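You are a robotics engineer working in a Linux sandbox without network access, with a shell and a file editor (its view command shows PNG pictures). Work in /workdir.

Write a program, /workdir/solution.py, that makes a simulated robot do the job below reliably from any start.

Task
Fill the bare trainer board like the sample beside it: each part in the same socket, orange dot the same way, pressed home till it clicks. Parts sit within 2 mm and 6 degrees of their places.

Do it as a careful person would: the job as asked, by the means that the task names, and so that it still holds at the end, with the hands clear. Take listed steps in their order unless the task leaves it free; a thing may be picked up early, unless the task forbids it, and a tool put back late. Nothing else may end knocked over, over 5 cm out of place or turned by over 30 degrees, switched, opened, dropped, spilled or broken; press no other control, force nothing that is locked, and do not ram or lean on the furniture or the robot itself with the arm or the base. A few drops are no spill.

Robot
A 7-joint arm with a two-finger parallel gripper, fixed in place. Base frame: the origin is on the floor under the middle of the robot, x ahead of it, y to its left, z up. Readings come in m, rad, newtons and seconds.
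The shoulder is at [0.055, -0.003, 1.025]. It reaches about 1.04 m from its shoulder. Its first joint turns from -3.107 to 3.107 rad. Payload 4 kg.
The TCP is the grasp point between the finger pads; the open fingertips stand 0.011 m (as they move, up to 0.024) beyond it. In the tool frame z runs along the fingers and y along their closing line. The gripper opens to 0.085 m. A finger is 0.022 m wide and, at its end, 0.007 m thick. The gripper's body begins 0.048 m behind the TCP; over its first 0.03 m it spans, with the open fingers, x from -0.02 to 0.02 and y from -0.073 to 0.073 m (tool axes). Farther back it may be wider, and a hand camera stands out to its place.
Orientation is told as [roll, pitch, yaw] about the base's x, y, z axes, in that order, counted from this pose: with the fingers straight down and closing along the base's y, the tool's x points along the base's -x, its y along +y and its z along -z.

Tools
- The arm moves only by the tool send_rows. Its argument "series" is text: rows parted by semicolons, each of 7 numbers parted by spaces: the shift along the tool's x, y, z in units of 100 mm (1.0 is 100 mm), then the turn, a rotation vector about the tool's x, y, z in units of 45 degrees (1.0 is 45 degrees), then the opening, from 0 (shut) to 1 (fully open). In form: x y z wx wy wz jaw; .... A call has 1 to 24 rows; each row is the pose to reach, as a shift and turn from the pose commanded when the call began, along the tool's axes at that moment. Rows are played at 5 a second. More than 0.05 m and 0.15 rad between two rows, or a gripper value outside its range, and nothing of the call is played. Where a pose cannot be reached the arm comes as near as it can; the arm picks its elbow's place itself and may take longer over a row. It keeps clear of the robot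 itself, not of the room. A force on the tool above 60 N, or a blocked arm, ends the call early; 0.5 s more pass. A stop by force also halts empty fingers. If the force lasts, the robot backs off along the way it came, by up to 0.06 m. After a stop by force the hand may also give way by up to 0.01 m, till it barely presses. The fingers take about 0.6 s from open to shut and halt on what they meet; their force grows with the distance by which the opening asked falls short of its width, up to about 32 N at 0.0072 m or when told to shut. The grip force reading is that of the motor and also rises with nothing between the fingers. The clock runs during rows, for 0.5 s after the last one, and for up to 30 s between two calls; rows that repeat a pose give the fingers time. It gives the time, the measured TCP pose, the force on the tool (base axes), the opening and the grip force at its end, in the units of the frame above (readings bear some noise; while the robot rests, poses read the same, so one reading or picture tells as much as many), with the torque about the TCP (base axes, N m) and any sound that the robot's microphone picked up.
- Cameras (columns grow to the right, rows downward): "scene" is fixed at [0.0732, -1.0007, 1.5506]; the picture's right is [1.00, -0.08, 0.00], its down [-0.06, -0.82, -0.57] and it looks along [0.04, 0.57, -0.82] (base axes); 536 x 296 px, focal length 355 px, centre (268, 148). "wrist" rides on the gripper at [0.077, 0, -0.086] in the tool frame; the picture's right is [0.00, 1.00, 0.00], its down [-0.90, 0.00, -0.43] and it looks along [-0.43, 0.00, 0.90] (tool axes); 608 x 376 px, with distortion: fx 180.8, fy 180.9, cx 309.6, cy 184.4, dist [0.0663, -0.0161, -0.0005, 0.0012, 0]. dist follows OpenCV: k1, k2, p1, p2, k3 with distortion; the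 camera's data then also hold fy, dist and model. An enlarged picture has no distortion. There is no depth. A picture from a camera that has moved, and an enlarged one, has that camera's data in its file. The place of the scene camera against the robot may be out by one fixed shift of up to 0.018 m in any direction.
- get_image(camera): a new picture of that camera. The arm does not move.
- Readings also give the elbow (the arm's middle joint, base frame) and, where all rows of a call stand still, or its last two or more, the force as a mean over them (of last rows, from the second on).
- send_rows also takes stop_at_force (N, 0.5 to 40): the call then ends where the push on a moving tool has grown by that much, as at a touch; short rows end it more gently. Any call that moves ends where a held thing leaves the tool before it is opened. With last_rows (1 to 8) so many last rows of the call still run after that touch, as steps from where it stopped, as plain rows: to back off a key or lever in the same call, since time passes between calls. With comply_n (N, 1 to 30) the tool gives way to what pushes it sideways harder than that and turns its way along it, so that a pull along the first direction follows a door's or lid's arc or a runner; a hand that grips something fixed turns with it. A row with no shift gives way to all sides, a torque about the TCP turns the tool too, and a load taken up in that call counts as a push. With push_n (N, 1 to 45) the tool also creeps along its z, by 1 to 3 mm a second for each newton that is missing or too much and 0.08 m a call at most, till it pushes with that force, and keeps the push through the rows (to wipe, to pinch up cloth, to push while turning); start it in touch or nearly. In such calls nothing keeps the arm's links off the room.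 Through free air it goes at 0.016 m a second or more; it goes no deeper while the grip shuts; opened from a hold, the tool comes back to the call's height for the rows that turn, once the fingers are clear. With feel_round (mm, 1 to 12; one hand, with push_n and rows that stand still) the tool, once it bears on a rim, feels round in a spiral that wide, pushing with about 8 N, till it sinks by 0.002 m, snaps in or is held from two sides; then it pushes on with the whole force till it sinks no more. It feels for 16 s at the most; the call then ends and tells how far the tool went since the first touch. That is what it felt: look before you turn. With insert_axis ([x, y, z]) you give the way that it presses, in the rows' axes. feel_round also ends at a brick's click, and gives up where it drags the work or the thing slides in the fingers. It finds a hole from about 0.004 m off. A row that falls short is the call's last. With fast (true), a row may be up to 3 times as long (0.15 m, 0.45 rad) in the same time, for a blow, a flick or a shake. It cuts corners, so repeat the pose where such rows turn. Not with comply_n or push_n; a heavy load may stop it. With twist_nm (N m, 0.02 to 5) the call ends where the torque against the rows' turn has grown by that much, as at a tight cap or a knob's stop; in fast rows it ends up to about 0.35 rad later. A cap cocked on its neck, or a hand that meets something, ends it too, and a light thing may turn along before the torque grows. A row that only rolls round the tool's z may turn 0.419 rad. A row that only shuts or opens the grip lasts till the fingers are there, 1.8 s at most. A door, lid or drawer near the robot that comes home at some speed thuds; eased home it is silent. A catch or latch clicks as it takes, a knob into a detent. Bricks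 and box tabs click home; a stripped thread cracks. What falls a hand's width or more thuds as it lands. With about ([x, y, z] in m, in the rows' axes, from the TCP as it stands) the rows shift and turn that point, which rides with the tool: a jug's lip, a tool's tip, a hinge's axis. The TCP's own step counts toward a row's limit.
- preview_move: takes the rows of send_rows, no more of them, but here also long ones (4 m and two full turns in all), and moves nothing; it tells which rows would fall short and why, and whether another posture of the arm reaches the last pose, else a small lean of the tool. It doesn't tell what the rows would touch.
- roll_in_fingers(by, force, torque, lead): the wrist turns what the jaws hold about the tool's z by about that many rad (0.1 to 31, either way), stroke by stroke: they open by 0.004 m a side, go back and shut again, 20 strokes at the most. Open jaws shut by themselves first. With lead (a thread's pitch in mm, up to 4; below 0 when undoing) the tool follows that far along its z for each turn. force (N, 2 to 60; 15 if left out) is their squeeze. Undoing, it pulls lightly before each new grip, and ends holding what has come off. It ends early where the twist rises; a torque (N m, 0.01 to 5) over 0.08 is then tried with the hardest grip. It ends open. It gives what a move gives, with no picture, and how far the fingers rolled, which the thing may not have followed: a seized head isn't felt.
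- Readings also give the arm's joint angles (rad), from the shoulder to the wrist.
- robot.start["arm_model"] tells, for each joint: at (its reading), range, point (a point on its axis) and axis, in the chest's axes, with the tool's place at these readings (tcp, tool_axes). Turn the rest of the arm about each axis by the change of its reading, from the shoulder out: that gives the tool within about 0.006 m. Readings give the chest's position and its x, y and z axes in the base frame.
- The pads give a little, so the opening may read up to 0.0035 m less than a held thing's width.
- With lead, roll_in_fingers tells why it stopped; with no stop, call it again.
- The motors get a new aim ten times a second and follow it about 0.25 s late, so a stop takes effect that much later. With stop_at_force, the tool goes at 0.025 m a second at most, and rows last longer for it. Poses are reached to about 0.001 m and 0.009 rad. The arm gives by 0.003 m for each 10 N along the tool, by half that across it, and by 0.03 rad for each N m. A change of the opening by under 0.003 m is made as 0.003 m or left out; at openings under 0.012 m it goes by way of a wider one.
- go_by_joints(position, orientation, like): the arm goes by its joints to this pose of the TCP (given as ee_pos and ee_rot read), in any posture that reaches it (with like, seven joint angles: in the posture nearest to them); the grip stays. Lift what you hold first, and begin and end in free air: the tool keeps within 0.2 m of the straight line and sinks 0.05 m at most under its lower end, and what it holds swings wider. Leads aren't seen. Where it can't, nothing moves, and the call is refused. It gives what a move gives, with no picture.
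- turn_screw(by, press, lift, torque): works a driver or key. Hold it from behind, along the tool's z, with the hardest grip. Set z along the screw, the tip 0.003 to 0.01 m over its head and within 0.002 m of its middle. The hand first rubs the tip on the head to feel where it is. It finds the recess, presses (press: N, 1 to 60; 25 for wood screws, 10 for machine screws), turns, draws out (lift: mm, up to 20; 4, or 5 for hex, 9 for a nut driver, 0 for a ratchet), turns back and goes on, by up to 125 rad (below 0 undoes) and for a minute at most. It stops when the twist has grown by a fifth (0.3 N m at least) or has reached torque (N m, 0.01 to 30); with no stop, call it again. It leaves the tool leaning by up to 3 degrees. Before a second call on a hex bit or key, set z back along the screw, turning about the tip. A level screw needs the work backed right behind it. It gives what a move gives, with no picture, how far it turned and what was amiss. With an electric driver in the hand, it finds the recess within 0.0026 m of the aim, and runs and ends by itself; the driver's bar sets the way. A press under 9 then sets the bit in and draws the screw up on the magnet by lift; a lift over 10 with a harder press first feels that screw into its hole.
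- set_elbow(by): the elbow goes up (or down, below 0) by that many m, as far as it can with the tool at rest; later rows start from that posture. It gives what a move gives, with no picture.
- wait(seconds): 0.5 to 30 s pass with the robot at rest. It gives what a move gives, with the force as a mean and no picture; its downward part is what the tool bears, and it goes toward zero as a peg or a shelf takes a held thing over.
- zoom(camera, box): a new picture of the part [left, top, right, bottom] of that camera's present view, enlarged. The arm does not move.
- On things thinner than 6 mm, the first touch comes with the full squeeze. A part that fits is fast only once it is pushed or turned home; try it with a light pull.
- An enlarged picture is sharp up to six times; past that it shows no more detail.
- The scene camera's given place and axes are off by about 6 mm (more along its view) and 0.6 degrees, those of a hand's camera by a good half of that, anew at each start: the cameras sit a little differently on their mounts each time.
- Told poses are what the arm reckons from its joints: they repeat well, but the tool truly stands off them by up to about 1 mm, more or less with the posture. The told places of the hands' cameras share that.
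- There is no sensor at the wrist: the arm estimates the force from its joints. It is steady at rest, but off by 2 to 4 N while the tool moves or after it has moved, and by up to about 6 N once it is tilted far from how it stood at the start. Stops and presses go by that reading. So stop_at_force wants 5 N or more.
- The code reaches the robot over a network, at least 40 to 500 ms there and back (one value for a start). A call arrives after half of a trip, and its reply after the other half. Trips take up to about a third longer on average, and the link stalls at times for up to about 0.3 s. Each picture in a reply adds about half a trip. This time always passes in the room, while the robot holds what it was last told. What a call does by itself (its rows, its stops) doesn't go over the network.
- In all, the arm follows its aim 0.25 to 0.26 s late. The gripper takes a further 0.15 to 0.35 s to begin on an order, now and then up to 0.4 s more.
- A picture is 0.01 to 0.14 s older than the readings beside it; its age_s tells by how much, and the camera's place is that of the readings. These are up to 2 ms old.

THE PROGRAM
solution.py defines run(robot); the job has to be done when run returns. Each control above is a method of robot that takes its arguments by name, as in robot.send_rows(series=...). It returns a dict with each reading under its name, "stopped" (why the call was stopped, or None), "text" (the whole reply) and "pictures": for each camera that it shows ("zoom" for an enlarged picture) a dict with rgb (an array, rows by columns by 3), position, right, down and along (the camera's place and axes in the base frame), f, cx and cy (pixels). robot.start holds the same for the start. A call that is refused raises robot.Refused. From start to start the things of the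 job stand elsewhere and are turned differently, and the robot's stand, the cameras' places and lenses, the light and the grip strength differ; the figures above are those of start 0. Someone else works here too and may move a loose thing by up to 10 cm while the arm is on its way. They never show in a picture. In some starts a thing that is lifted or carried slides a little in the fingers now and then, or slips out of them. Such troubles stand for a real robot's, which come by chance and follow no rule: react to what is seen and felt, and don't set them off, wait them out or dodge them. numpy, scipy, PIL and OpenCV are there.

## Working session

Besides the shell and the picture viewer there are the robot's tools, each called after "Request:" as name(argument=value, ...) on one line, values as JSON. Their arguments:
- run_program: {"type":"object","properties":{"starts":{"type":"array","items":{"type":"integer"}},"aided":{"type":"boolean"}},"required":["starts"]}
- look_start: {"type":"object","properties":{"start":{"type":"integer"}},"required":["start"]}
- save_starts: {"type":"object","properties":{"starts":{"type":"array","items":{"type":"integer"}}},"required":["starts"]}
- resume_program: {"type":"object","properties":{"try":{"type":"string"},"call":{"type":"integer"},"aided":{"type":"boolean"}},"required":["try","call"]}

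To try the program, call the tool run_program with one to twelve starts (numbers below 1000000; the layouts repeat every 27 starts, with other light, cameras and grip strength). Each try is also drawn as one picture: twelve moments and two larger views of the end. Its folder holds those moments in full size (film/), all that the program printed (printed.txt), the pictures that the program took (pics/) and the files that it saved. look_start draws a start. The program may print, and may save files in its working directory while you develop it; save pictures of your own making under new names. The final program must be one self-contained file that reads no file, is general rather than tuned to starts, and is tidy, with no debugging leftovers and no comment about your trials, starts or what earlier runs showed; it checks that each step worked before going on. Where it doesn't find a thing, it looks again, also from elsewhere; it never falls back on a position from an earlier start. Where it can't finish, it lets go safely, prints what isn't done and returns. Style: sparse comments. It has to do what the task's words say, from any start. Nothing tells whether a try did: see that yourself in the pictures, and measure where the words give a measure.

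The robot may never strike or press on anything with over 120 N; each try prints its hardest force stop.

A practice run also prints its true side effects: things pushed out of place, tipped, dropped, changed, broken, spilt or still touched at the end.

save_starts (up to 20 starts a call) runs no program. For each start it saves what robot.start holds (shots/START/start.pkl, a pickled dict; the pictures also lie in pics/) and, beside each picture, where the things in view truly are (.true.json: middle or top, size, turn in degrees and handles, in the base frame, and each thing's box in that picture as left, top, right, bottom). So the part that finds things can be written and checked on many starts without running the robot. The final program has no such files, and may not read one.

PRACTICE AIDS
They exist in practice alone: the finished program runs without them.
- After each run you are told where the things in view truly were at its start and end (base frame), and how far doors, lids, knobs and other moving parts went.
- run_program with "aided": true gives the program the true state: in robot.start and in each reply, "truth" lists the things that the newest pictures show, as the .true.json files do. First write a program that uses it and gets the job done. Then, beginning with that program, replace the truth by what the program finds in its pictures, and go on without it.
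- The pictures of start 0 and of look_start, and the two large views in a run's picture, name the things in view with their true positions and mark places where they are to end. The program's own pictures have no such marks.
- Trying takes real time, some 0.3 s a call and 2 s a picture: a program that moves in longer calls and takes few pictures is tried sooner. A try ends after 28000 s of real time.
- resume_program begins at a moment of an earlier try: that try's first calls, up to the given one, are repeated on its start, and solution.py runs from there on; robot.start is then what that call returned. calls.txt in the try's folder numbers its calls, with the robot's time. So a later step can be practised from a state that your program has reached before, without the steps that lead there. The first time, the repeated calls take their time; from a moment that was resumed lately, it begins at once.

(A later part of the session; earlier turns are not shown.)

```bash
cd /workdir; sed -n 1,520p solution.py
```

```text
"""Fill the bare trainer board like the sample that lies beside it."""
from collections import Counter, namedtuple
from dataclasses import dataclass
from itertools import product

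import cv2
import numpy as np
from scipy.optimize import least_squares
from scipy.spatial import Delaunay, cKDTree
from scipy.spatial.transform import Rotation

MM = 0.001
DEG = np.pi / 180
UP = np.array([0.0, 0.0, 1.0])
DOWN = np.diag([-1.0, 1.0, -1.0])

# The kit, in mm. A part's y runs from its dot end to its other end, and its origin is mid-top.
Kind = namedtuple("Kind", "name width length height face dot rows pins colour")
KINDS = [
    Kind("digit display", 12.7, 19.0, 13.0, 12.7, 6.7, 3, 5, (120, 95, 80)),
    Kind("relay", 12.0, 20.8, 13.0, 12.0, 7.6, 3, 8, (45, 75, 160)),
    Kind("switch block", 12.0, 21.8, 13.0, 12.0, 8.1, 3, 8, (180, 30, 22)),
    Kind("oscillator", 13.0, 20.6, 13.0, 11.0, 7.3, 3, 7, (165, 135, 105)),
    Kind("lamp bar", 12.0, 25.4, 13.0, 12.0, 9.9, 3, 10, (70, 140, 50)),
    Kind("battery module", 18.0, 21.2, 13.0, 18.0, 7.8, 6, 8, (205, 155, 10)),
    Kind("black chip", 18.0, 30.8, 11.5, 13.6, 12.6, 6, 12, (42, 30, 25)),
    Kind("purple chip", 18.0, 35.8, 11.5, 13.6, 15.1, 6, 14, (100, 48, 85)),
    Kind("white chip", 18.0, 50.8, 11.5, 13.6, 22.6, 6, 20, (190, 160, 135)),
]
BLACK = (20, 15, 13)
Socket = namedtuple("Socket", "x y rows pins")
SOCKETS = [
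    Socket(-56, 36, 3, 5), Socket(-28, 36, 3, 5), Socket(0, 36, 3, 8), Socket(27, 36, 3, 8),
    Socket(54, 36, 3, 7), Socket(-54, -2, 3, 10), Socket(-54, -40, 6, 8), Socket(-20, -32, 6, 12),
    Socket(15, -30, 6, 14), Socket(50, -24, 6, 20),
]
PITCH = 2.54 * MM
PIN = 3.0 * MM
DOT_RADIUS = 2.2 * MM
BOARD_SIZE = np.array([0.150, 0.122])
SOCKET_TOP = 0.0217
BOARD_TOP = 0.017
USUAL_BENCH = 0.76

# The hand, in m.
WRIST_TO_TCP = 0.3095
ARM_SPAN = 0.724
ROLL_LIMIT = 3.04
TIP = 0.024
FULL_OPENING = 0.085
FINGER_WIDTH = 0.022
FINGER_THICKNESS = 0.0075
EMPTY_GAP = 0.006
LEAN_BACK, LEAN_FORWARD = -25 * DEG, 60 * DEG


class Trouble(Exception):
    """A step did not work."""


def wrap(angle):
    return (angle + np.pi) % (2 * np.pi) - np.pi


def turn(vector):
    return Rotation.from_rotvec(vector).as_matrix()


def turn_z(angle):
    return turn([0.0, 0.0, angle])


def heading(vector):
    return np.arctan2(vector[1], vector[0])


def at_height(point, z):
    return np.array([point[0], point[1], z])


def upright(yaw, lean=0.0):
    """The tool's axes with the fingers down; a forward lean raises the camera's side."""
    return turn_z(yaw) @ DOWN @ turn([0.0, lean, 0.0])


@dataclass
class Pose:
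    p: np.ndarray
    R: np.ndarray

    def __matmul__(self, other):
        return Pose(self.p + self.R @ other.p, self.R @ other.R)

    def __call__(self, points):
        return np.asarray(points, float) @ self.R.T + self.p

    def inverse(self):
        return Pose(-self.R.T @ self.p, self.R.T)

    def nudged(self, step):
        return self @ Pose(np.asarray(step[:3], float), turn(step[3:6]))

    def shifted(self, step):
        return Pose(self.p + step, self.R)

    @property
    def yaw(self):
        return heading(self.R[:, 1]) - np.pi / 2

    @property
    def tilt(self):
        return np.arccos(np.clip(self.R[2, 2], -1, 1))


CAMERA_MOUNT = Pose(np.array([0.0767, 0.0, -0.0861]), turn([0.0, -25.5 * DEG, 0.0]) @ turn_z(np.pi / 2))


def socket_centre(socket):
    return np.array([socket.x, socket.y, 0.0]) * MM


def socket_holes(sockets):
    return np.array([socket_centre(s) + np.array([side * s.rows, 2 * i + 1 - s.pins, 0]) * PITCH / 2
                     for s in sockets for side in (-1, 1) for i in range(s.pins)])


def dot_of(kind):
    return np.array([0.0, -kind.dot * MM, 0.0])


def outline(kind, margin=0.0):
    x, y = kind.width * MM / 2 + margin, kind.length * MM / 2 + margin
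    return np.array([[a * x, b * y, z] for a in (-1, 1) for b in (-1, 1) for z in (0, -kind.height * MM)])


def camera_pose(picture):
    u, _, v = np.linalg.svd(np.array([picture[k] for k in ("right", "down", "along")], float).T)
    return Pose(np.array(picture["position"], float), u @ v)


def to_pixels(picture, local):
    xy = local[..., :2] / np.maximum(local[..., 2:], 1e-3)
    if picture.get("dist") is not None:
        r2 = np.minimum((xy ** 2).sum(-1, keepdims=True), 4.0)
        xy = xy * (1 + picture["dist"][0] * r2 + picture["dist"][1] * r2 ** 2)
    return xy * picture["f"] + [picture["cx"], picture["cy"]]


class View:
    """Pictures taken from one place, with the correction of the camera's mount."""

    def __init__(self, pictures, fix=np.zeros(6)):
        self.pictures = pictures
        self.told = camera_pose(pictures[0])
        self.camera = self.told.nudged(fix)
        self.tool = self.told @ CAMERA_MOUNT.inverse()

    def colours(self, points):
        """RGB at a 2-D array of points; NaN where no picture shows them."""
        local = self.camera.inverse()(points)
        total = np.zeros(points.shape, np.float32)
        weight = np.zeros(points.shape[:2] + (1,), np.float32)
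        for picture in self.pictures:
            uv = to_pixels(picture, local).astype(np.float32)
            h, w = picture["rgb"].shape[:2]
            inside = np.minimum(np.minimum(uv[..., 0], w - 1 - uv[..., 0]),
                                np.minimum(uv[..., 1], h - 1 - uv[..., 1]))
            share = np.clip(inside - 1, 0, 20)[..., None]
            if share.any():
                total += share * cv2.remap(picture["rgb"].astype(np.float32), uv, None, cv2.INTER_LINEAR)
                weight += share
        return total / np.where(weight > 0, weight, np.nan)

    def onto(self, points, z):
        """Where the sight lines through the points meet the height z."""
        ray = np.asarray(points) - self.camera.p
        return self.camera.p + ray * (z - self.camera.p[2]) / ray[..., 2:]

    def clear_of_fingers(self, points):
        """Which points are seen ahead of the fingertips, where the hand cannot hide them."""
        ray = self.tool.inverse()(points) - CAMERA_MOUNT.p
        return CAMERA_MOUNT.p[0] + ray[..., 0] / ray[..., 2] * (TIP - CAMERA_MOUNT.p[2]) > FINGER_WIDTH / 2 + 4 * MM


class Plan:
    """A view redrawn to scale on the x-y plane of a pose."""

    def __init__(self, view, pose, size, step):
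        self.pose, self.step = pose, step
        self.half = np.round(np.broadcast_to(size, 2) / step / 2).astype(int)
        x, y = np.meshgrid(np.arange(2 * self.half[0] + 1), np.arange(2 * self.half[1] + 1))
        rgb = view.colours(self.points(np.stack([x, y], -1)))
        self.seen = ~np.isnan(rgb[..., 0])
        self.rgb = np.nan_to_num(rgb)

    def points(self, pixels):
        xy = (np.asarray(pixels, float) - self.half) * self.step
        return xy @ self.pose.R[:, :2].T + self.pose.p

    def pixels(self, points):
        return self.pose.inverse()(points)[..., :2] / self.step + self.half

    def blur(self, image, sigma):
        return cv2.GaussianBlur(image, (0, 0), sigma / self.step)

    def peaks(self, image, floor, apart):
        n = int(apart / self.step) * 2 + 1
        core = cv2.erode(self.seen.astype(np.uint8), np.ones((n, n)), borderValue=0) > 0
        y, x = np.nonzero((image >= cv2.dilate(image, np.ones((n, n)))) & (image > floor) & core)
        offsets = [(a - b) / np.minimum(2 * (a + b - 2 * image[y, x]), -1e-9)
                   for a, b in ((image[y, x - 1], image[y, x + 1]), (image[y - 1, x], image[y + 1, x]))]
        return np.stack([x + offsets[0], y + offsets[1]], -1)


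def level(point, yaw=0.0):
    return Pose(np.asarray(point, float), turn_z(yaw))


def rectangle(pose, size, step=1.0):
    x, y = (np.linspace(-side / 2, side / 2, int(side / step) + 3) for side in np.broadcast_to(size, 2))
    return pose([[a, b, 0.0] for a in x for b in y])


def covers(pose, size, points):
    return (np.abs(pose.inverse()(points)[..., :2]) < np.asarray(size) / 2).all(-1)


def fingertip(opening):
    """How far the fingertips stand beyond the TCP; they swing on links 57 mm long."""
    return TIP - 0.057 + np.sqrt(0.057 ** 2 - (opening / 2 - 0.0046) ** 2)


def hand_clearance(tool, width, opening, points):
    """How far the points stay outside the hand while its fingers move between a width and an opening."""
    boxes = [((-FINGER_WIDTH / 2, width / 2 - 0.002, -0.02),
              (FINGER_WIDTH / 2, opening / 2 + FINGER_THICKNESS, fingertip(width))),
             ((-0.02, -1.0, -0.08), (0.02, 0.045 + opening / 3, -0.016)),
             ((-0.046, -1.0, -0.4), (0.046, 0.046, -0.078)),
             ((0.0, -1.0, -0.12), (0.1, 0.03, -0.07))]
    local = tool.inverse()(points)
    local[:, 1] = np.abs(local[:, 1])
    return min(np.maximum(low - local, local - high).max(1).min() for low, high in boxes)


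def find_green_boards(view, centre, size, z):
    """Poses of board-sized green rectangles, the best fit first."""
    plan = Plan(view, level(at_height(centre, z)), size, 1.0 * MM)
    r, g, b = np.moveaxis(plan.blur(plan.rgb, 1 * MM), -1, 0)
    green = ((g > 1.15 * r + 4) & (g > 1.1 * b)).astype(np.uint8)
    green = cv2.morphologyEx(green, cv2.MORPH_CLOSE, np.ones((7, 7)))
    found = []
    for contour in cv2.findContours(green, cv2.RETR_EXTERNAL, cv2.CHAIN_APPROX_SIMPLE)[0]:
        middle, (w, h), angle = cv2.minAreaRect(contour)
        misfit = np.abs(np.array([max(w, h), min(w, h)]) * plan.step / BOARD_SIZE - 1).max()
        if misfit < 0.35:
            found.append((misfit, level(plan.points(middle), (angle + 90 * (h > w)) * DEG)))
    return [pose for _, pose in sorted(found, key=lambda item: item[0])]


def hole_response(plan):
    pale = plan.rgb.min(-1)
    return (plan.blur(pale, 0.55 * MM) - plan.blur(pale, 1.1 * MM)) / (plan.blur(pale, 1.1 * MM) + 25)


def lock_on_holes(view, guess, sockets, reach, turns, scales):
    """The pose near guess at which the hole pattern fits best, and how well it fits."""
    step, margin = 0.3 * MM, int(reach / (0.3 * MM))
    plan = Plan(view, guess, BOARD_SIZE + 2 * reach + 0.03, step)
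    response = np.clip(hole_response(plan), 0, 0.2) * plan.seen
    holes = socket_holes(sockets)
    best = (-1.0, None)
    for angle in turns:
        for scale in scales:
            spots = np.round(plan.pixels(guess(scale * holes @ turn_z(angle).T))).astype(int)
            total = sum(response[y - margin:y + margin + 1, x - margin:x + margin + 1] for x, y in spots)
            y, x = np.unravel_index(total.argmax(), total.shape)
            if total[y, x] > best[0]:
                centre = plan.points(plan.half + [x - margin, y - margin])
                centre = view.camera.p + (centre - view.camera.p) / scale
                best = (total[y, x], Pose(centre, guess.R @ turn_z(angle)))
    return best[1], best[0] / len(holes)


def sight_holes(view, board, sockets, tolerance):
    """Holes found near their expected places: (board coordinates, bearings from the camera)."""
    holes = socket_holes(sockets)
    middle = (holes.max(0) + holes.min(0)) / 2
    plan = Plan(view, board @ level(middle), np.ptp(holes, axis=0)[:2] + 0.012, 0.125 * MM)
    spots = plan.points(plan.peaks(hole_response(plan), 0.06, 0.8 * MM))
    if not len(spots):
        return holes[:0], np.zeros((0, 2))
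    distance, nearest = cKDTree(spots).query(board(holes))
    good = distance < tolerance
    local = view.camera.inverse()(spots[nearest[good]])
    return holes[good], local[:, :2] / local[:, 2:]


def bearing_error(camera, points, bearings):
    """Sideways distance in m by which the points miss their sight lines."""
    local = camera.inverse()(points)
    return (local[:, :2] - bearings * local[:, 2:]).ravel()


def fit_board(view, board, sockets, slack):
    """Refine the board's pose on its holes; slack is the expected error on each axis."""
    start, step = board, np.zeros(6)
    for tolerance in (1.1 * MM, 0.6 * MM, 0.35 * MM):
        holes, bearings = sight_holes(view, board, sockets, tolerance)
        if len(holes) < 6:
            return None, holes, bearings
        step = least_squares(
            lambda s: np.r_[bearing_error(view.camera, start.nudged(s)(holes), bearings) / (0.08 * MM), s / slack],
            step, x_scale=1e-3, loss="soft_l1").x
        board = start.nudged(step)
    return board, holes, bearings


def solve_mount(sightings, board):
    """The camera's mount error and the board's pose from hole sightings at several yaws."""
    def errors(x):
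        pose, out = board.nudged(np.r_[x[6:9], 0, 0, x[9]]), []
        for (told, holes, bearings), own in zip(sightings, x[10:].reshape(-1, 6)):
            out.append(bearing_error(told.nudged(x[:6] + own), pose(holes), bearings) / (0.15 * MM))
            out.append(own / np.repeat([0.3 * MM, 0.001], 3))
        return np.concatenate(out + [x[:6] / np.repeat([4 * MM, 0.008], 3)])

    x = least_squares(errors, np.zeros(10 + 6 * len(sightings)), x_scale=1e-3).x
    return x[:6], board.nudged(np.r_[x[6:9], 0, 0, x[9]]), np.abs(x[10:].reshape(-1, 6)[:, :3]).max()


def is_orange(rgb):
    """Orange, or the pale yellow that it turns into where the red is overexposed."""
    r, g, b = np.moveaxis(rgb, -1, 0)
    limit = np.where(r > 235, 0.95, 0.7) * r
    return (r > 50) & (g > 0.3 * r) & (g < limit) & (b < 0.65 * limit)


def find_dots(view, pose, size):
    """Dark-rimmed orange dots on the plane of a pose."""
    plan = Plan(view, pose, size, 0.25 * MM)
    red = plan.blur(plan.rgb[..., 0], 0.15 * MM)
    core = plan.blur(plan.rgb, 0.7 * MM)

    def around(radius, angle):
        move = np.float32([[1, 0, radius / plan.step * np.cos(angle)], [0, 1, radius / plan.step * np.sin(angle)]])
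        return cv2.warpAffine(red, move, red.shape[::-1], flags=cv2.INTER_LINEAR)

    drops = np.array([around(1.5 * MM, a) - np.minimum(around(2.35 * MM, a), around(2.6 * MM, a))
                      for a in np.arange(12) * 30 * DEG])
    score = np.sort(drops, axis=0)[:6].mean(0) / (core[..., 0] + 10) * is_orange(core)
    return plan.points(plan.peaks(plan.blur(score, 0.2 * MM), 0.05, 2.5 * MM))


def centre_dot(view, pose):
    """The exact middle of the dot that lies near a pose's origin, on that pose's plane."""
    angles = np.arange(48) * 7.5 * DEG
    spokes = np.stack([np.cos(angles), np.sin(angles), 0 * angles], -1)
    radii = np.arange(1.2, 3.1, 0.04) * MM
    design = np.c_[spokes[:, :2], np.ones(len(angles))]
    for _ in range(3):
        red = view.colours(pose(spokes[:, None] * radii[:, None]))[..., 0]
        if np.isnan(red).any():
            return None
        fall = -np.gradient(cv2.GaussianBlur(red, (0, 0), 2.0, sigmaY=0.7), axis=1)
        sharp = np.maximum(fall - 0.6 * fall.max(1, keepdims=True), 0) + 1e-9
        edge = sharp @ radii / sharp.sum(1)
        keep = np.ones(len(edge), bool)
        for _ in range(3):
            fit = np.linalg.lstsq(design[keep], edge[keep], rcond=None)[0]
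            miss = np.abs(design @ fit - edge)
            keep = miss <= max(3 * np.median(miss), 0.05 * MM)
        pose = pose.nudged([fit[0], fit[1], 0, 0, 0, 0])
    return pose.p if np.median(miss) < 0.12 * MM and abs(fit[2] - DOT_RADIUS) < 0.45 * MM else None


def face_grid(kind, step):
    x, y = (np.arange(-int(half / step), int(half / step) + 1) * step
            for half in ((kind.face / 2 - 0.7) * MM, (kind.length / 2 - 0.7) * MM))
    x, y = np.meshgrid(x, y)
    return np.stack([x, y, 0 * x], -1)


def colour_gap(a, b):
    ratio = np.log((np.asarray(a) + 12.0) / (np.asarray(b) + 12.0))
    return np.linalg.norm(ratio - ratio.mean(-1, keepdims=True), axis=-1) + 0.35 * np.abs(ratio.mean(-1))


def body_colour(view, kind, pose):
    """The colour along the long edges of a part's top, clear of its print."""
    rgb = view.colours(pose(face_grid(kind, 0.5 * MM)))[:, [0, 1, -2, -1]].reshape(-1, 3)
    return None if np.isnan(rgb).any() else np.median(rgb, axis=0)


class Face:
    """How the top of a part looks on the sample."""

    def __init__(self, view, kind, pose):
        self.kind = kind
        self.grid = face_grid(kind, 0.2 * MM)
        self.plain = np.linalg.norm(self.grid - dot_of(kind), axis=-1) > 3.2 * MM
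        self.rgb = view.colours(pose(self.grid))
        self.print = self.detail(self.grey(self.rgb))
        self.colour = body_colour(view, kind, pose)
        self.colours = [self.colour] + [BLACK] * (kind.face < kind.width - 3)
        self.dot_colour = np.median(self.rgb[np.linalg.norm(self.grid - dot_of(kind), axis=-1) < 1.5 * MM], axis=0)

    @staticmethod
    def grey(rgb):
        return np.log(np.nan_to_num(rgb).mean(-1) + 25)

    def detail(self, grey):
        fine = (cv2.GaussianBlur(grey, (0, 0), 1.2) - cv2.GaussianBlur(grey, (0, 0), 6))[self.plain]
        fine = fine - fine.mean()
        return fine / (np.linalg.norm(fine) + 1e-6)

    def likeness(self, view, pose):
        return float(self.print @ self.detail(self.grey(view.colours(pose(self.grid)))))

    def about_dot(self, dot, yaw):
        return level(dot, yaw) @ level(-dot_of(self.kind))

    def search(self, view, dot, yaws):
        """The best of these yaws for a level part with its dot there: (score, pose)."""
        plan = Plan(view, level(dot), 2.1 * self.kind.length * MM, 0.2 * MM)
        grey = self.grey(plan.rgb)
        offsets = ((self.grid - dot_of(self.kind))[..., :2] / plan.step).astype(np.float32)

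        def likeness(yaw):
            uv = cv2.transform(offsets, np.c_[turn_z(yaw)[:2, :2], plan.half])
            return self.print @ self.detail(cv2.remap(grey, uv, None, cv2.INTER_LINEAR))

        yaw = max(yaws, key=likeness)
        yaw = max(yaw + np.arange(-2, 2.1, 0.25) * DEG, key=likeness)
        pose = self.about_dot(dot, yaw)
        colour = body_colour(view, self.kind, pose)
        if colour is None:
            return -1.0, pose
        # Glare washes colours out, on the sample too, so they count only so far.
        gap = min(colour_gap(colour, self.colour), colour_gap(colour, self.kind.colour), 0.5)
        return likeness(yaw) - 0.5 * gap, pose


@dataclass(eq=False)
class Part:
    face: Face
    pose: Pose

    @property
    def kind(self):
        return self.face.kind

    @property
    def dot(self):
        return self.pose(dot_of(self.kind))

    @property
    def centre(self):
        return self.pose([0.0, 0.0, (PIN - self.kind.height * MM) / 2])

    def overlaps(self, other):
        return np.linalg.norm(self.pose.p - other.pose.p) < 0.012 or np.linalg.norm(self.dot - other.dot) < 0.006


def recognise(view, dots, faces, bench):
    """The upright parts that go with dots seen on the bench; of matches that overlap, the best one counts."""
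    matches = []
    for dot, face in product(dots, faces):
        spot = view.onto(dot, bench + face.kind.height * MM)
        score, pose = face.search(view, spot, np.arange(0, 360, 3) * DEG)
        if score > 0.45 or (score > 0.3 and centre_dot(view, level(spot)) is not None):
            matches.append((score, Part(face, pose)))
    parts = []
    for _, part in sorted(matches, key=lambda match: -match[0]):
        if not any(part.overlaps(other) for other in parts):
            parts.append(part)
    return parts


def find_own_dot(view, part, reach):
    """The middle of a part's dot, within reach of where it is expected, or None."""
    plane = Pose(part.dot, part.pose.R)
    for start in [*find_dots(view, plane, 2 * reach + 8 * MM), plane.p]:
        dot = centre_dot(view, Pose(start, plane.R))
        if dot is not None and np.linalg.norm(dot - plane.p) < reach:
            return dot
    return None


def find_clutter(view, centre, size, boards):
    """The plan of the bench round a point, and which of its pixels do not look like the bench."""
    plan = Plan(view, level(centre), size, 0.5 * MM)
    points = plan.points(np.moveaxis(np.indices(plan.seen.shape)[::-1], 0, -1))
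    plan.seen &= view.clear_of_fingers(points)
    bare = plan.seen & ~np.any([covers(board, BOARD_SIZE + 0.03, points) for board in boards], axis=0)
    rgb = plan.blur(plan.rgb, 0.7 * MM)
    ratio = np.log((rgb + 12) / (np.median(rgb[bare if bare.any() else plan.seen], axis=0) + 12))
    odd = (np.linalg.norm(ratio - ratio.mean(-1, keepdims=True), axis=-1) > 0.35) | (ratio.mean(-1) < -1.0)
    odd &= cv2.erode(plan.seen.astype(np.uint8), np.ones((7, 7))) > 0
    return plan, cv2.morphologyEx(odd.astype(np.uint8), cv2.MORPH_OPEN, np.ones((3, 3)))


def erase(plan, mask, view, part, margin):
    """Take the part's own silhouette out of a mask."""
    corners = plan.pixels(view.onto(part.pose(outline(part.kind, margin)), plan.pose.p[2]))
    cv2.fillConvexPoly(mask, cv2.convexHull(np.round(corners).astype(np.int32)), 0)


def read_sample(view, guess):
    """The sample's pose and, for each socket, the part that it holds, posed on the board."""
    options = [(i, kind, level(socket_centre(s) + UP * (kind.height * MM - PIN), flip))
               for i, s in enumerate(SOCKETS) for kind in KINDS for flip in (0, np.pi)
               if (kind.rows, kind.pins) == (s.rows, s.pins)]
    marks = np.array([place(dot_of(kind)) for _, kind, place in options])
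    plane = guess.shifted(UP * marks[:, 2].mean())
    dots = [centre_dot(view, Pose(d, plane.R)) for d in find_dots(view, plane, BOARD_SIZE + 0.03)]
    dots = np.array([d for d in dots if d is not None])
    if len(dots) < len(SOCKETS):
        return None
    tree = cKDTree(dots)
```

Request:
run_program(starts=[24,25,26,1001,1013,1027,1042,1058,1075,1093,1112,1132])

```text
start 24: the program ran to its end; ended at 453 s after 333 calls; force stops 0; side effects: none; picture: runs/036_start24/film.png
truly, at the start (base frame, m): white ceramic chip middle [0.168, -0.673, 0.766], turned -25.0 degrees; purple boot chip middle [0.18, -0.516, 0.766], turned -153.0 degrees; black carrier chip middle [0.379, -0.548, 0.766], turned 62.0 degrees; battery module middle [0.266, -0.492, 0.767], turned 172.0 degrees; lamp bar middle [0.251, -0.696, 0.767], turned -158.0 degrees; clock oscillator middle [0.235, -0.569, 0.767], turned 51.0 degrees; switch block middle [0.246, -0.751, 0.767], turned -165.0 degrees; tape relay middle [0.233, -0.64, 0.767], turned -64.0 degrees; digit display middle [0.191, -0.613, 0.767], turned -62.0 degrees; digit display middle [0.175, -0.573, 0.767], turned -77.0 degrees
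truly, at the end (base frame, m): white ceramic chip middle [0.092, -0.609, 0.784], turned -180.0 degrees; purple boot chip middle [0.057, -0.615, 0.784], turned -180.0 degrees; black carrier chip middle [0.022, -0.617, 0.784], turned -180.0 degrees; battery module middle [-0.012, -0.625, 0.785], turned -179.0 degrees; lamp bar middle [-0.012, -0.587, 0.785], turned -180.0 degrees; clock oscillator middle [0.096, -0.549, 0.785], turned -180.0 degrees; switch block middle [0.069, -0.549, 0.785], turned -180.0 degrees; tape relay middle [0.042, -0.549, 0.785], turned -180.0 degrees; digit display middle [0.014, -0.549, 0.785], turned -180.0 degrees; digit display middle [-0.014, -0.549, 0.785], turned -180.0 degrees; bare trainer board middle [0.04, -0.585, 0.771], turned -180.0 degrees; flux brush middle [0.04, -0.719, 0.766], turned -180.0 degrees; finished sample board middle [-0.149, -0.592, 0.776], turned 178.0 degrees; dead logic chip middle [-0.07, -0.745, 0.768], turned 175.0 degrees; dead logic chip middle [-0.09, -0.747, 0.768], turned -179.0 degrees; scrap tray middle [-0.09, -0.745, 0.77], turned 180.0 degrees
Trying again: the battery module has moved
Done: all parts are in place and have clicked home.

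start 25: the program ran to its end; ended at 426 s after 336 calls; force stops 0; side effects: none; picture: runs/036_start25/film.png
truly, at the start (base frame, m): white ceramic chip middle [0.118, -0.479, 0.766], turned -136.0 degrees; purple boot chip middle [0.338, -0.506, 0.766], turned 63.0 degrees; black carrier chip middle [0.216, -0.539, 0.766], turned 32.0 degrees; battery module middle [0.259, -0.614, 0.767], turned -102.0 degrees; lamp bar middle [0.221, -0.75, 0.767], turned 120.0 degrees; clock oscillator middle [0.216, -0.698, 0.767], turned -94.0 degrees; switch block middle [0.386, -0.618, 0.767], turned -120.0 degrees; tape relay middle [0.187, -0.492, 0.767], turned -177.0 degrees; digit display middle [0.291, -0.557, 0.767], turned 54.0 degrees; digit display middle [0.316, -0.661, 0.767], turned 12.0 degrees; finished sample board middle [-0.096, -0.553, 0.776], turned -175.0 degrees; bare trainer board middle [0.09, -0.585, 0.771], turned 180.0 degrees
truly, at the end (base frame, m): white ceramic chip middle [0.142, -0.609, 0.784], turned 180.0 degrees; purple boot chip middle [0.107, -0.615, 0.784], turned 180.0 degrees; black carrier chip middle [0.072, -0.617, 0.784], turned 180.0 degrees; battery module middle [0.038, -0.625, 0.785], turned 180.0 degrees; lamp bar middle [0.038, -0.587, 0.785], turned 180.0 degrees; clock oscillator middle [0.146, -0.549, 0.785], turned 180.0 degrees; switch block middle [0.119, -0.549, 0.785], turned 180.0 degrees; tape relay middle [0.092, -0.549, 0.785], turned 179.0 degrees; digit display middle [0.064, -0.549, 0.785], turned 180.0 degrees; digit display middle [0.036, -0.549, 0.785], turned 180.0 degrees; bare trainer board middle [0.09, -0.585, 0.771], turned 180.0 degrees; flux brush middle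 [0.09, -0.719, 0.766], turned 180.0 degrees; finished sample board middle [-0.096, -0.553, 0.776], turned -175.0 degrees; scrap tray middle [-0.04, -0.745, 0.77], turned 180.0 degrees; glass dish middle [-0.14, -0.76, 0.772], turned 180.0 degrees; adapter board middle [-0.08, -0.83, 0.765], turned -172.0 degrees
Done: all parts are in place and have clicked home.

start 26: the program ran to its end; ended at 545 s after 355 calls; force stops 0; side effects: none; picture: runs/036_start26/film.png
truly, at the start (base frame, m): white ceramic chip middle [0.268, -0.66, 0.766], turned -80.0 degrees; purple boot chip middle [0.342, -0.534, 0.766], turned 76.0 degrees; black carrier chip middle [0.288, -0.598, 0.766], turned 2.0 degrees; battery module middle [0.141, -0.671, 0.767], turned 83.0 degrees; lamp bar middle [0.111, -0.614, 0.767], turned 73.0 degrees; clock oscillator middle [0.123, -0.792, 0.767], turned 86.0 degrees; switch block middle [0.13, -0.527, 0.767], turned -138.0 degrees; tape relay middle [0.189, -0.542, 0.767], turned 158.0 degrees; digit display middle [0.019, -0.479, 0.767], turned -94.0 degrees; digit display middle [0.206, -0.755, 0.767], turned 108.0 degrees
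truly, at the end (base frame, m): white ceramic chip middle [0.042, -0.609, 0.784], turned -180.0 degrees; purple boot chip middle [0.007, -0.615, 0.784], turned -180.0 degrees; black carrier chip middle [-0.028, -0.617, 0.784], turned -180.0 degrees; battery module middle [-0.062, -0.626, 0.785], turned -180.0 degrees; lamp bar middle [-0.062, -0.588, 0.785], turned -180.0 degrees; clock oscillator middle [0.046, -0.549, 0.785], turned -180.0 degrees; switch block middle [0.019, -0.549, 0.785], turned -180.0 degrees; tape relay middle [-0.008, -0.549, 0.785], turned -180.0 degrees; digit display middle [-0.064, -0.55, 0.785], turned 180.0 degrees; digit display middle [-0.036, -0.549, 0.785], turned -180.0 degrees; bare trainer board middle [-0.01, -0.585, 0.771], turned -180.0 degrees; flux brush middle [-0.01, -0.719, 0.766], turned 180.0 degrees; finished sample board middle [-0.189, -0.622, 0.776], turned 179.0 degrees; scrap tray middle [-0.14, -0.745, 0.77], turned 180.0 degrees; glass dish middle [-0.24, -0.76, 0.772], turned 180.0 degrees; adapter board middle [-0.18, -0.83, 0.765], turned -172.0 degrees
truly, parts that move: supply output key slides from 0 (shut) to 2 (open) mm: -0 at the start, -0 to -0 on the way, -0 at the end
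Done: all parts are in place and have clicked home.

start 1001: the program ran to its end; ended at 578 s after 352 calls; force stops 0; side effects: none; picture: runs/036_start1001/film.png
truly, at the start (base frame, m): white ceramic chip middle [0.118, -0.44, 0.766], turned -76.0 degrees; purple boot chip middle [0.422, -0.496, 0.766], turned -85.0 degrees; black carrier chip middle [0.354, -0.532, 0.766], turned -108.0 degrees; battery module middle [0.329, -0.693, 0.767], turned -8.0 degrees; lamp bar middle [0.231, -0.599, 0.767], turned 165.0 degrees; clock oscillator middle [0.223, -0.746, 0.767], turned -124.0 degrees; switch block middle [0.21, -0.425, 0.767], turned -99.0 degrees; tape relay middle [0.335, -0.625, 0.767], turned 98.0 degrees; digit display middle [0.069, -0.625, 0.767], turned -77.0 degrees; digit display middle [0.375, -0.573, 0.767], turned -77.0 degrees; bare trainer board middle [0.09, -0.535, 0.771], turned 180.0 degrees; finished sample board middle [-0.083, -0.542, 0.776], turned -177.0 degrees; flux brush middle [0.09, -0.669, 0.766], turned 180.0 degrees; dead logic chip middle [-0.02, -0.695, 0.768], turned 175.0 degrees; dead logic chip middle [-0.04, -0.697, 0.768], turned -179.0 degrees; scrap tray middle [-0.04, -0.695, 0.77], turned 180.0 degrees
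truly, at the end (base frame, m): white ceramic chip middle [0.142, -0.559, 0.784], turned -180.0 degrees; purple boot chip middle [0.107, -0.565, 0.784], turned -180.0 degrees; black carrier chip middle [0.072, -0.567, 0.784], turned 180.0 degrees; battery module middle [0.038, -0.575, 0.785], turned -180.0 degrees; lamp bar middle [0.038, -0.537, 0.785], turned -180.0 degrees; clock oscillator middle [0.146, -0.499, 0.785], turned 180.0 degrees; switch block middle [0.119, -0.499, 0.785], turned 180.0 degrees; tape relay middle [0.092, -0.499, 0.785], turned -180.0 degrees; digit display middle [0.036, -0.499, 0.785], turned 180.0 degrees; digit display middle [0.064, -0.499, 0.785], turned 180.0 degrees; bare trainer board middle [0.09, -0.535, 0.771], turned -180.0 degrees; flux brush middle [0.09, -0.669, 0.766], turned 180.0 degrees; finished sample board middle [-0.083, -0.542, 0.776], turned -177.0 degrees; scrap tray middle [-0.04, -0.695, 0.77], turned 180.0 degrees; glass dish middle [-0.14, -0.71, 0.772], turned 180.0 degrees; adapter board middle [-0.08, -0.78, 0.765], turned -172.0 degrees
truly, parts that move: supply output key slides from 0 (shut) to 2 (open) mm: -0 at the start, -0 to -0 on the way, -0 at the end
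Done: all parts are in place and have clicked home.

start 1013: the program ran to its end; ended at 414 s after 329 calls; force stops 0; side effects: none; picture: runs/036_start1013/film.png
truly, at the start (base frame, m): white ceramic chip middle [0.171, -0.475, 0.766], turned 30.0 degrees; purple boot chip middle [0.242, -0.473, 0.766], turned 51.0 degrees; black carrier chip middle [0.167, -0.585, 0.766], turned 80.0 degrees; battery module middle [0.256, -0.523, 0.767], turned 39.0 degrees; lamp bar middle [0.145, -0.686, 0.767], turned 82.0 degrees; clock oscillator middle [0.255, -0.394, 0.767], turned -64.0 degrees; switch block middle [0.362, -0.548, 0.767], turned -68.0 degrees; tape relay middle [0.14, -0.387, 0.767], turned -28.0 degrees; digit display middle [0.251, -0.578, 0.767], turned 108.0 degrees; digit display middle [0.321, -0.557, 0.767], turned 165.0 degrees
truly, at the end (base frame, m): white ceramic chip middle [0.092, -0.509, 0.784], turned 180.0 degrees; purple boot chip middle [0.057, -0.515, 0.784], turned -180.0 degrees; black carrier chip middle [0.022, -0.517, 0.784], turned 180.0 degrees; battery module middle [-0.012, -0.525, 0.785], turned 180.0 degrees; lamp bar middle [-0.012, -0.487, 0.785], turned -180.0 degrees; clock oscillator middle [0.096, -0.449, 0.785], turned 180.0 degrees; switch block middle [0.069, -0.449, 0.785], turned 180.0 degrees; tape relay middle [0.042, -0.449, 0.785], turned 180.0 degrees; digit display middle [-0.014, -0.449, 0.785], turned 180.0 degrees; digit display middle [0.014, -0.449, 0.785], turned -180.0 degrees; bare trainer board middle [0.04, -0.485, 0.771], turned 180.0 degrees; finished sample board middle [-0.133, -0.465, 0.776], turned 174.0 degrees; flux brush middle [0.04, -0.619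, 0.766], turned 180.0 degrees; scrap tray middle [-0.09, -0.645, 0.77], turned 180.0 degrees; glass dish middle [-0.19, -0.66, 0.772], turned 180.0 degrees; adapter board middle [-0.13, -0.73, 0.765], turned -172.0 degrees
truly, parts that move: supply output key slides from 0 (shut) to 2 (open) mm: -0 at the start, -0 to -0 on the way, -0 at the end; voltage dial turns from 0 (shut) to 270 (open) degrees: 0 at the start, 0 to 0 on the way, 0 at the end
Done: all parts are in place and have clicked home.

start 1027: the program ran to its end; ended at 496 s after 353 calls; force stops 0; side effects: none; picture: runs/036_start1027/film.png
truly, at the start (base frame, m): white ceramic chip middle [0.16, -0.709, 0.766], turned 133.0 degrees; purple boot chip middle [0.155, -0.606, 0.766], turned 153.0 degrees; black carrier chip middle [0.227, -0.587, 0.766], turned -159.0 degrees; battery module middle [0.196, -0.511, 0.767], turned 95.0 degrees; lamp bar middle [0.347, -0.575, 0.767], turned -166.0 degrees; clock oscillator middle [0.35, -0.517, 0.767], turned -122.0 degrees; switch block middle [0.288, -0.501, 0.767], turned 3.0 degrees; tape relay middle [0.229, -0.736, 0.767], turned -161.0 degrees; digit display middle [0.135, -0.448, 0.767], turned 14.0 degrees; digit display middle [0.23, -0.494, 0.767], turned -179.0 degrees
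truly, at the end (base frame, m): white ceramic chip middle [0.092, -0.559, 0.784], turned -180.0 degrees; purple boot chip middle [0.057, -0.565, 0.784], turned -180.0 degrees; black carrier chip middle [0.022, -0.567, 0.784], turned -180.0 degrees; battery module middle [-0.012, -0.575, 0.785], turned -179.0 degrees; lamp bar middle [-0.012, -0.537, 0.785], turned -179.0 degrees; clock oscillator middle [0.096, -0.499, 0.785], turned -180.0 degrees; switch block middle [0.069, -0.499, 0.785], turned -180.0 degrees; tape relay middle [0.042, -0.499, 0.785], turned -179.0 degrees; digit display middle [-0.014, -0.499, 0.785], turned -180.0 degrees; digit display middle [0.014, -0.499, 0.785], turned -180.0 degrees; bare trainer board middle [0.04, -0.535, 0.771], turned -180.0 degrees; flux brush middle [0.04, -0.669, 0.766], turned -180.0 degrees; finished sample board middle [-0.134, -0.565, 0.776], turned 176.0 degrees; scrap tray middle [-0.09, -0.695, 0.77], turned 180.0 degrees; glass dish middle [-0.19, -0.71, 0.772], turned 180.0 degrees; adapter board middle [-0.13, -0.78, 0.765], turned -172.0 degrees
Done: all parts are in place and have clicked home.

start 1042: the program ran to its end; ended at 432 s after 323 calls; force stops 0; side effects: none; picture: runs/036_start1042/film.png
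truly, at the start (base frame, m): white ceramic chip middle [0.177, -0.476, 0.766], turned -66.0 degrees; purple boot chip middle [0.247, -0.733, 0.766], turned -115.0 degrees; black carrier chip middle [0.321, -0.445, 0.766], turned -30.0 degrees; battery module middle [0.181, -0.636, 0.767], turned 156.0 degrees; lamp bar middle [0.101, -0.617, 0.767], turned -49.0 degrees; clock oscillator middle [0.235, -0.491, 0.767], turned 152.0 degrees; switch block middle [0.177, -0.517, 0.767], turned -92.0 degrees; tape relay middle [0.214, -0.561, 0.767], turned 48.0 degrees; digit display middle [0.1, -0.566, 0.767], turned 15.0 degrees; digit display middle [0.255, -0.528, 0.767], turned -112.0 degrees; finished sample board middle [-0.205, -0.537, 0.776], turned 179.0 degrees; bare trainer board middle [-0.01, -0.535, 0.771], turned 180.0 degrees; flux brush middle [-0.01, -0.669, 0.766], turned 180.0 degrees; dead logic chip middle [-0.12, -0.695, 0.768], turned 175.0 degrees; dead logic chip middle [-0.14, -0.697, 0.768], turned -179.0 degrees; scrap tray middle [-0.14, -0.695, 0.77], turned 180.0 degrees
truly, at the end (base frame, m): white ceramic chip middle [0.042, -0.559, 0.784], turned 180.0 degrees; purple boot chip middle [0.007, -0.565, 0.784], turned -180.0 degrees; black carrier chip middle [-0.028, -0.567, 0.784], turned -180.0 degrees; battery module middle [-0.062, -0.575, 0.785], turned -180.0 degrees; lamp bar middle [-0.062, -0.537, 0.785], turned -180.0 degrees; clock oscillator middle [0.046, -0.499, 0.785], turned 180.0 degrees; switch block middle [0.019, -0.499, 0.785], turned 180.0 degrees; tape relay middle [-0.008, -0.499, 0.785], turned 180.0 degrees; digit display middle [-0.064, -0.499, 0.785], turned -180.0 degrees; digit display middle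 [-0.036, -0.499, 0.785], turned 179.0 degrees; bare trainer board middle [-0.01, -0.535, 0.771], turned -180.0 degrees; flux brush middle [-0.01, -0.669, 0.766], turned 180.0 degrees; finished sample board middle [-0.205, -0.537, 0.776], turned 179.0 degrees; scrap tray middle [-0.14, -0.695, 0.77], turned 180.0 degrees; glass dish middle [-0.24, -0.71, 0.772], turned 180.0 degrees; adapter board middle [-0.18, -0.78, 0.765], turned -172.0 degrees
Done: all parts are in place and have clicked home.

start 1058: the program ran to its end; ended at 466 s after 326 calls; force stops 0; side effects: none; picture: runs/036_start1058/film.png
truly, at the start (base frame, m): white ceramic chip middle [0.309, -0.671, 0.766], turned 4.0 degrees; purple boot chip middle [0.146, -0.491, 0.766], turned -99.0 degrees; black carrier chip middle [0.296, -0.573, 0.766], turned 84.0 degrees; battery module middle [0.268, -0.527, 0.767], turned -106.0 degrees; lamp bar middle [0.35, -0.626, 0.767], turned 123.0 degrees; clock oscillator middle [0.394, -0.481, 0.767], turned 119.0 degrees; switch block middle [0.48, -0.562, 0.767], turned -122.0 degrees; tape relay middle [0.289, -0.776, 0.767], turned 3.0 degrees; digit display middle [0.412, -0.527, 0.767], turned 77.0 degrees; digit display middle [0.456, -0.511, 0.767], turned 117.0 degrees
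truly, at the end (base frame, m): white ceramic chip middle [0.192, -0.609, 0.784], turned 180.0 degrees; purple boot chip middle [0.157, -0.615, 0.784], turned 180.0 degrees; black carrier chip middle [0.122, -0.617, 0.784], turned 180.0 degrees; battery module middle [0.088, -0.625, 0.785], turned 180.0 degrees; lamp bar middle [0.088, -0.587, 0.785], turned -180.0 degrees; clock oscillator middle [0.196, -0.549, 0.785], turned 180.0 degrees; switch block middle [0.169, -0.549, 0.785], turned 180.0 degrees; tape relay middle [0.142, -0.549, 0.785], turned 180.0 degrees; digit display middle [0.114, -0.549, 0.785], turned -180.0 degrees; digit display middle [0.086, -0.549, 0.785], turned 180.0 degrees; bare trainer board middle [0.14, -0.585, 0.771], turned 180.0 degrees; flux brush middle [0.14, -0.719, 0.766], turned 180.0 degrees; finished sample board middle [-0.051, -0.6, 0.776], turned 175.0 degrees; scrap tray middle [0.01, -0.745, 0.77], turned 180.0 degrees; glass dish middle [-0.09, -0.76, 0.772], turned 180.0 degrees; adapter board middle [-0.03, -0.83, 0.765], turned -172.0 degrees
Done: all parts are in place and have clicked home.

start 1075: the program ran to its end; ended at 428 s after 319 calls; force stops 0; side effects: none; picture: runs/036_start1075/film.png
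truly, at the start (base frame, m): white ceramic chip middle [0.181, -0.579, 0.766], turned 24.0 degrees; purple boot chip middle [0.151, -0.487, 0.766], turned -63.0 degrees; black carrier chip middle [0.108, -0.388, 0.766], turned 121.0 degrees; battery module middle [0.231, -0.644, 0.767], turned -103.0 degrees; lamp bar middle [0.282, -0.569, 0.767], turned 144.0 degrees; clock oscillator middle [0.204, -0.473, 0.767], turned -39.0 degrees; switch block middle [0.254, -0.41, 0.767], turned 162.0 degrees; tape relay middle [0.148, -0.668, 0.767], turned -149.0 degrees; digit display middle [0.237, -0.544, 0.767], turned -147.0 degrees; digit display middle [0.315, -0.444, 0.767], turned 130.0 degrees; debug probe middle [0.346, -0.628, 0.764], turned 180.0 degrees
truly, at the end (base frame, m): white ceramic chip middle [0.092, -0.509, 0.784], turned 180.0 degrees; purple boot chip middle [0.057, -0.515, 0.784], turned -180.0 degrees; black carrier chip middle [0.022, -0.517, 0.784], turned 180.0 degrees; battery module middle [-0.012, -0.525, 0.785], turned 180.0 degrees; lamp bar middle [-0.012, -0.487, 0.785], turned -180.0 degrees; clock oscillator middle [0.096, -0.449, 0.785], turned -180.0 degrees; switch block middle [0.069, -0.449, 0.785], turned -180.0 degrees; tape relay middle [0.042, -0.449, 0.785], turned -180.0 degrees; digit display middle [-0.014, -0.449, 0.785], turned 180.0 degrees; digit display middle [0.014, -0.449, 0.785], turned 180.0 degrees; bare trainer board middle [0.04, -0.485, 0.771], turned 180.0 degrees; flux brush middle [0.04, -0.619, 0.766], turned -180.0 degrees; finished sample board middle [-0.15, -0.473, 0.776], turned 178.0 degrees; dead logic chip middle [-0.07, -0.645, 0.768], turned 175.0 degrees; dead logic chip middle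 [-0.09, -0.647, 0.768], turned -179.0 degrees; scrap tray middle [-0.09, -0.645, 0.77], turned 180.0 degrees
Done: all parts are in place and have clicked home.

start 1093: the program ran to its end; ended at 539 s after 333 calls; force stops 0; side effects: none; picture: runs/036_start1093/film.png
truly, at the start (base frame, m): white ceramic chip middle [0.311, -0.487, 0.766], turned 96.0 degrees; purple boot chip middle [0.382, -0.396, 0.766], turned 107.0 degrees; black carrier chip middle [0.137, -0.676, 0.766], turned 153.0 degrees; battery module middle [0.328, -0.611, 0.767], turned 98.0 degrees; lamp bar middle [0.268, -0.609, 0.767], turned 124.0 degrees; clock oscillator middle [0.238, -0.41, 0.767], turned 97.0 degrees; switch block middle [0.414, -0.529, 0.767], turned -154.0 degrees; tape relay middle [0.175, -0.577, 0.767], turned 4.0 degrees; digit display middle [0.224, -0.531, 0.767], turned -120.0 degrees; digit display middle [0.337, -0.44, 0.767], turned -83.0 degrees; bare trainer board middle [0.09, -0.485, 0.771], turned 180.0 degrees; finished sample board middle [-0.102, -0.457, 0.776], turned 177.0 degrees; flux brush middle [0.09, -0.619, 0.766], turned 180.0 degrees; dead logic chip middle [-0.02, -0.645, 0.768], turned 175.0 degrees; dead logic chip middle [-0.04, -0.647, 0.768], turned -179.0 degrees; scrap tray middle [-0.04, -0.645, 0.77], turned 180.0 degrees
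truly, at the end (base frame, m): white ceramic chip middle [0.142, -0.509, 0.784], turned -180.0 degrees; purple boot chip middle [0.107, -0.515, 0.784], turned -180.0 degrees; black carrier chip middle [0.072, -0.517, 0.784], turned -180.0 degrees; battery module middle [0.038, -0.525, 0.785], turned -180.0 degrees; lamp bar middle [0.038, -0.487, 0.785], turned 180.0 degrees; clock oscillator middle [0.146, -0.449, 0.785], turned -180.0 degrees; switch block middle [0.119, -0.449, 0.785], turned -180.0 degrees; tape relay middle [0.092, -0.449, 0.785], turned -180.0 degrees; digit display middle [0.064, -0.449, 0.785], turned -180.0 degrees; digit display middle [0.036, -0.449, 0.785], turned -180.0 degrees; bare trainer board middle [0.09, -0.485, 0.771], turned -180.0 degrees; flux brush middle [0.09, -0.619, 0.766], turned 180.0 degrees; finished sample board middle [-0.102, -0.457, 0.776], turned 177.0 degrees; scrap tray middle [-0.04, -0.645, 0.77], turned 180.0 degrees; glass dish middle [-0.14, -0.66, 0.772], turned 180.0 degrees; adapter board middle [-0.08, -0.73, 0.765], turned -172.0 degrees
Done: all parts are in place and have clicked home.

start 1112: the program ran to its end; ended at 472 s after 325 calls; force stops 0; side effects: none; picture: runs/036_start1112/film.png
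truly, at the start (base frame, m): white ceramic chip middle [0.309, -0.671, 0.766], turned 4.0 degrees; purple boot chip middle [0.146, -0.491, 0.766], turned -99.0 degrees; black carrier chip middle [0.296, -0.573, 0.766], turned 84.0 degrees; battery module middle [0.268, -0.527, 0.767], turned -106.0 degrees; lamp bar middle [0.35, -0.626, 0.767], turned 123.0 degrees; clock oscillator middle [0.394, -0.481, 0.767], turned 119.0 degrees; switch block middle [0.48, -0.562, 0.767], turned -122.0 degrees; tape relay middle [0.289, -0.776, 0.767], turned 3.0 degrees; digit display middle [0.412, -0.527, 0.767], turned 77.0 degrees; digit display middle [0.456, -0.511, 0.767], turned 117.0 degrees
truly, at the end (base frame, m): white ceramic chip middle [0.192, -0.609, 0.784], turned 180.0 degrees; purple boot chip middle [0.157, -0.615, 0.784], turned 180.0 degrees; black carrier chip middle [0.122, -0.617, 0.784], turned 179.0 degrees; battery module middle [0.088, -0.625, 0.785], turned 180.0 degrees; lamp bar middle [0.088, -0.587, 0.785], turned 180.0 degrees; clock oscillator middle [0.196, -0.549, 0.785], turned -180.0 degrees; switch block middle [0.169, -0.549, 0.785], turned -180.0 degrees; tape relay middle [0.142, -0.549, 0.785], turned 180.0 degrees; digit display middle [0.086, -0.549, 0.785], turned 180.0 degrees; digit display middle [0.114, -0.549, 0.785], turned 180.0 degrees; bare trainer board middle [0.14, -0.585, 0.771], turned -180.0 degrees; flux brush middle [0.14, -0.719, 0.766], turned 180.0 degrees; finished sample board middle [-0.051, -0.6, 0.776], turned 175.0 degrees; scrap tray middle [0.01, -0.745, 0.77], turned 180.0 degrees; glass dish middle [-0.09, -0.76, 0.772], turned 180.0 degrees; adapter board middle [-0.03, -0.83, 0.765],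 turned -172.0 degrees
truly, parts that move: voltage dial turns from 0 (shut) to 270 (open) degrees: 0 at the start, 0 to 0 on the way, 0 at the end
Done: all parts are in place and have clicked home.

start 1132: the program ran to its end; ended at 467 s after 361 calls; force stops 0; side effects: none; picture: runs/036_start1132/film.png
truly, at the start (base frame, m): white ceramic chip middle [0.118, -0.479, 0.766], turned -136.0 degrees; purple boot chip middle [0.338, -0.506, 0.766], turned 63.0 degrees; black carrier chip middle [0.216, -0.539, 0.766], turned 32.0 degrees; battery module middle [0.259, -0.614, 0.767], turned -102.0 degrees; lamp bar middle [0.221, -0.75, 0.767], turned 120.0 degrees; clock oscillator middle [0.216, -0.698, 0.767], turned -94.0 degrees; switch block middle [0.386, -0.618, 0.767], turned -120.0 degrees; tape relay middle [0.187, -0.492, 0.767], turned -177.0 degrees; digit display middle [0.291, -0.557, 0.767], turned 54.0 degrees; digit display middle [0.316, -0.661, 0.767], turned 12.0 degrees
truly, at the end (base frame, m): white ceramic chip middle [0.142, -0.609, 0.784], turned 180.0 degrees; purple boot chip middle [0.107, -0.615, 0.784], turned -180.0 degrees; black carrier chip middle [0.072, -0.617, 0.784], turned 180.0 degrees; battery module middle [0.038, -0.625, 0.785], turned 180.0 degrees; lamp bar middle [0.038, -0.587, 0.785], turned -180.0 degrees; clock oscillator middle [0.146, -0.549, 0.785], turned -180.0 degrees; switch block middle [0.119, -0.549, 0.785], turned 180.0 degrees; tape relay middle [0.092, -0.549, 0.785], turned 180.0 degrees; digit display middle [0.064, -0.549, 0.785], turned 180.0 degrees; digit display middle [0.036, -0.549, 0.785], turned 180.0 degrees; bare trainer board middle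 [0.09, -0.585, 0.771], turned 180.0 degrees; flux brush middle [0.09, -0.719, 0.766], turned 180.0 degrees; finished sample board middle [-0.096, -0.553, 0.776], turned -175.0 degrees; scrap tray middle [-0.04, -0.745, 0.77], turned 180.0 degrees; glass dish middle [-0.14, -0.76, 0.772], turned 180.0 degrees; adapter board middle [-0.08, -0.83, 0.765], turned -172.0 degrees
Trying again: the lamp bar has moved
Done: all parts are in place and have clicked home.
```

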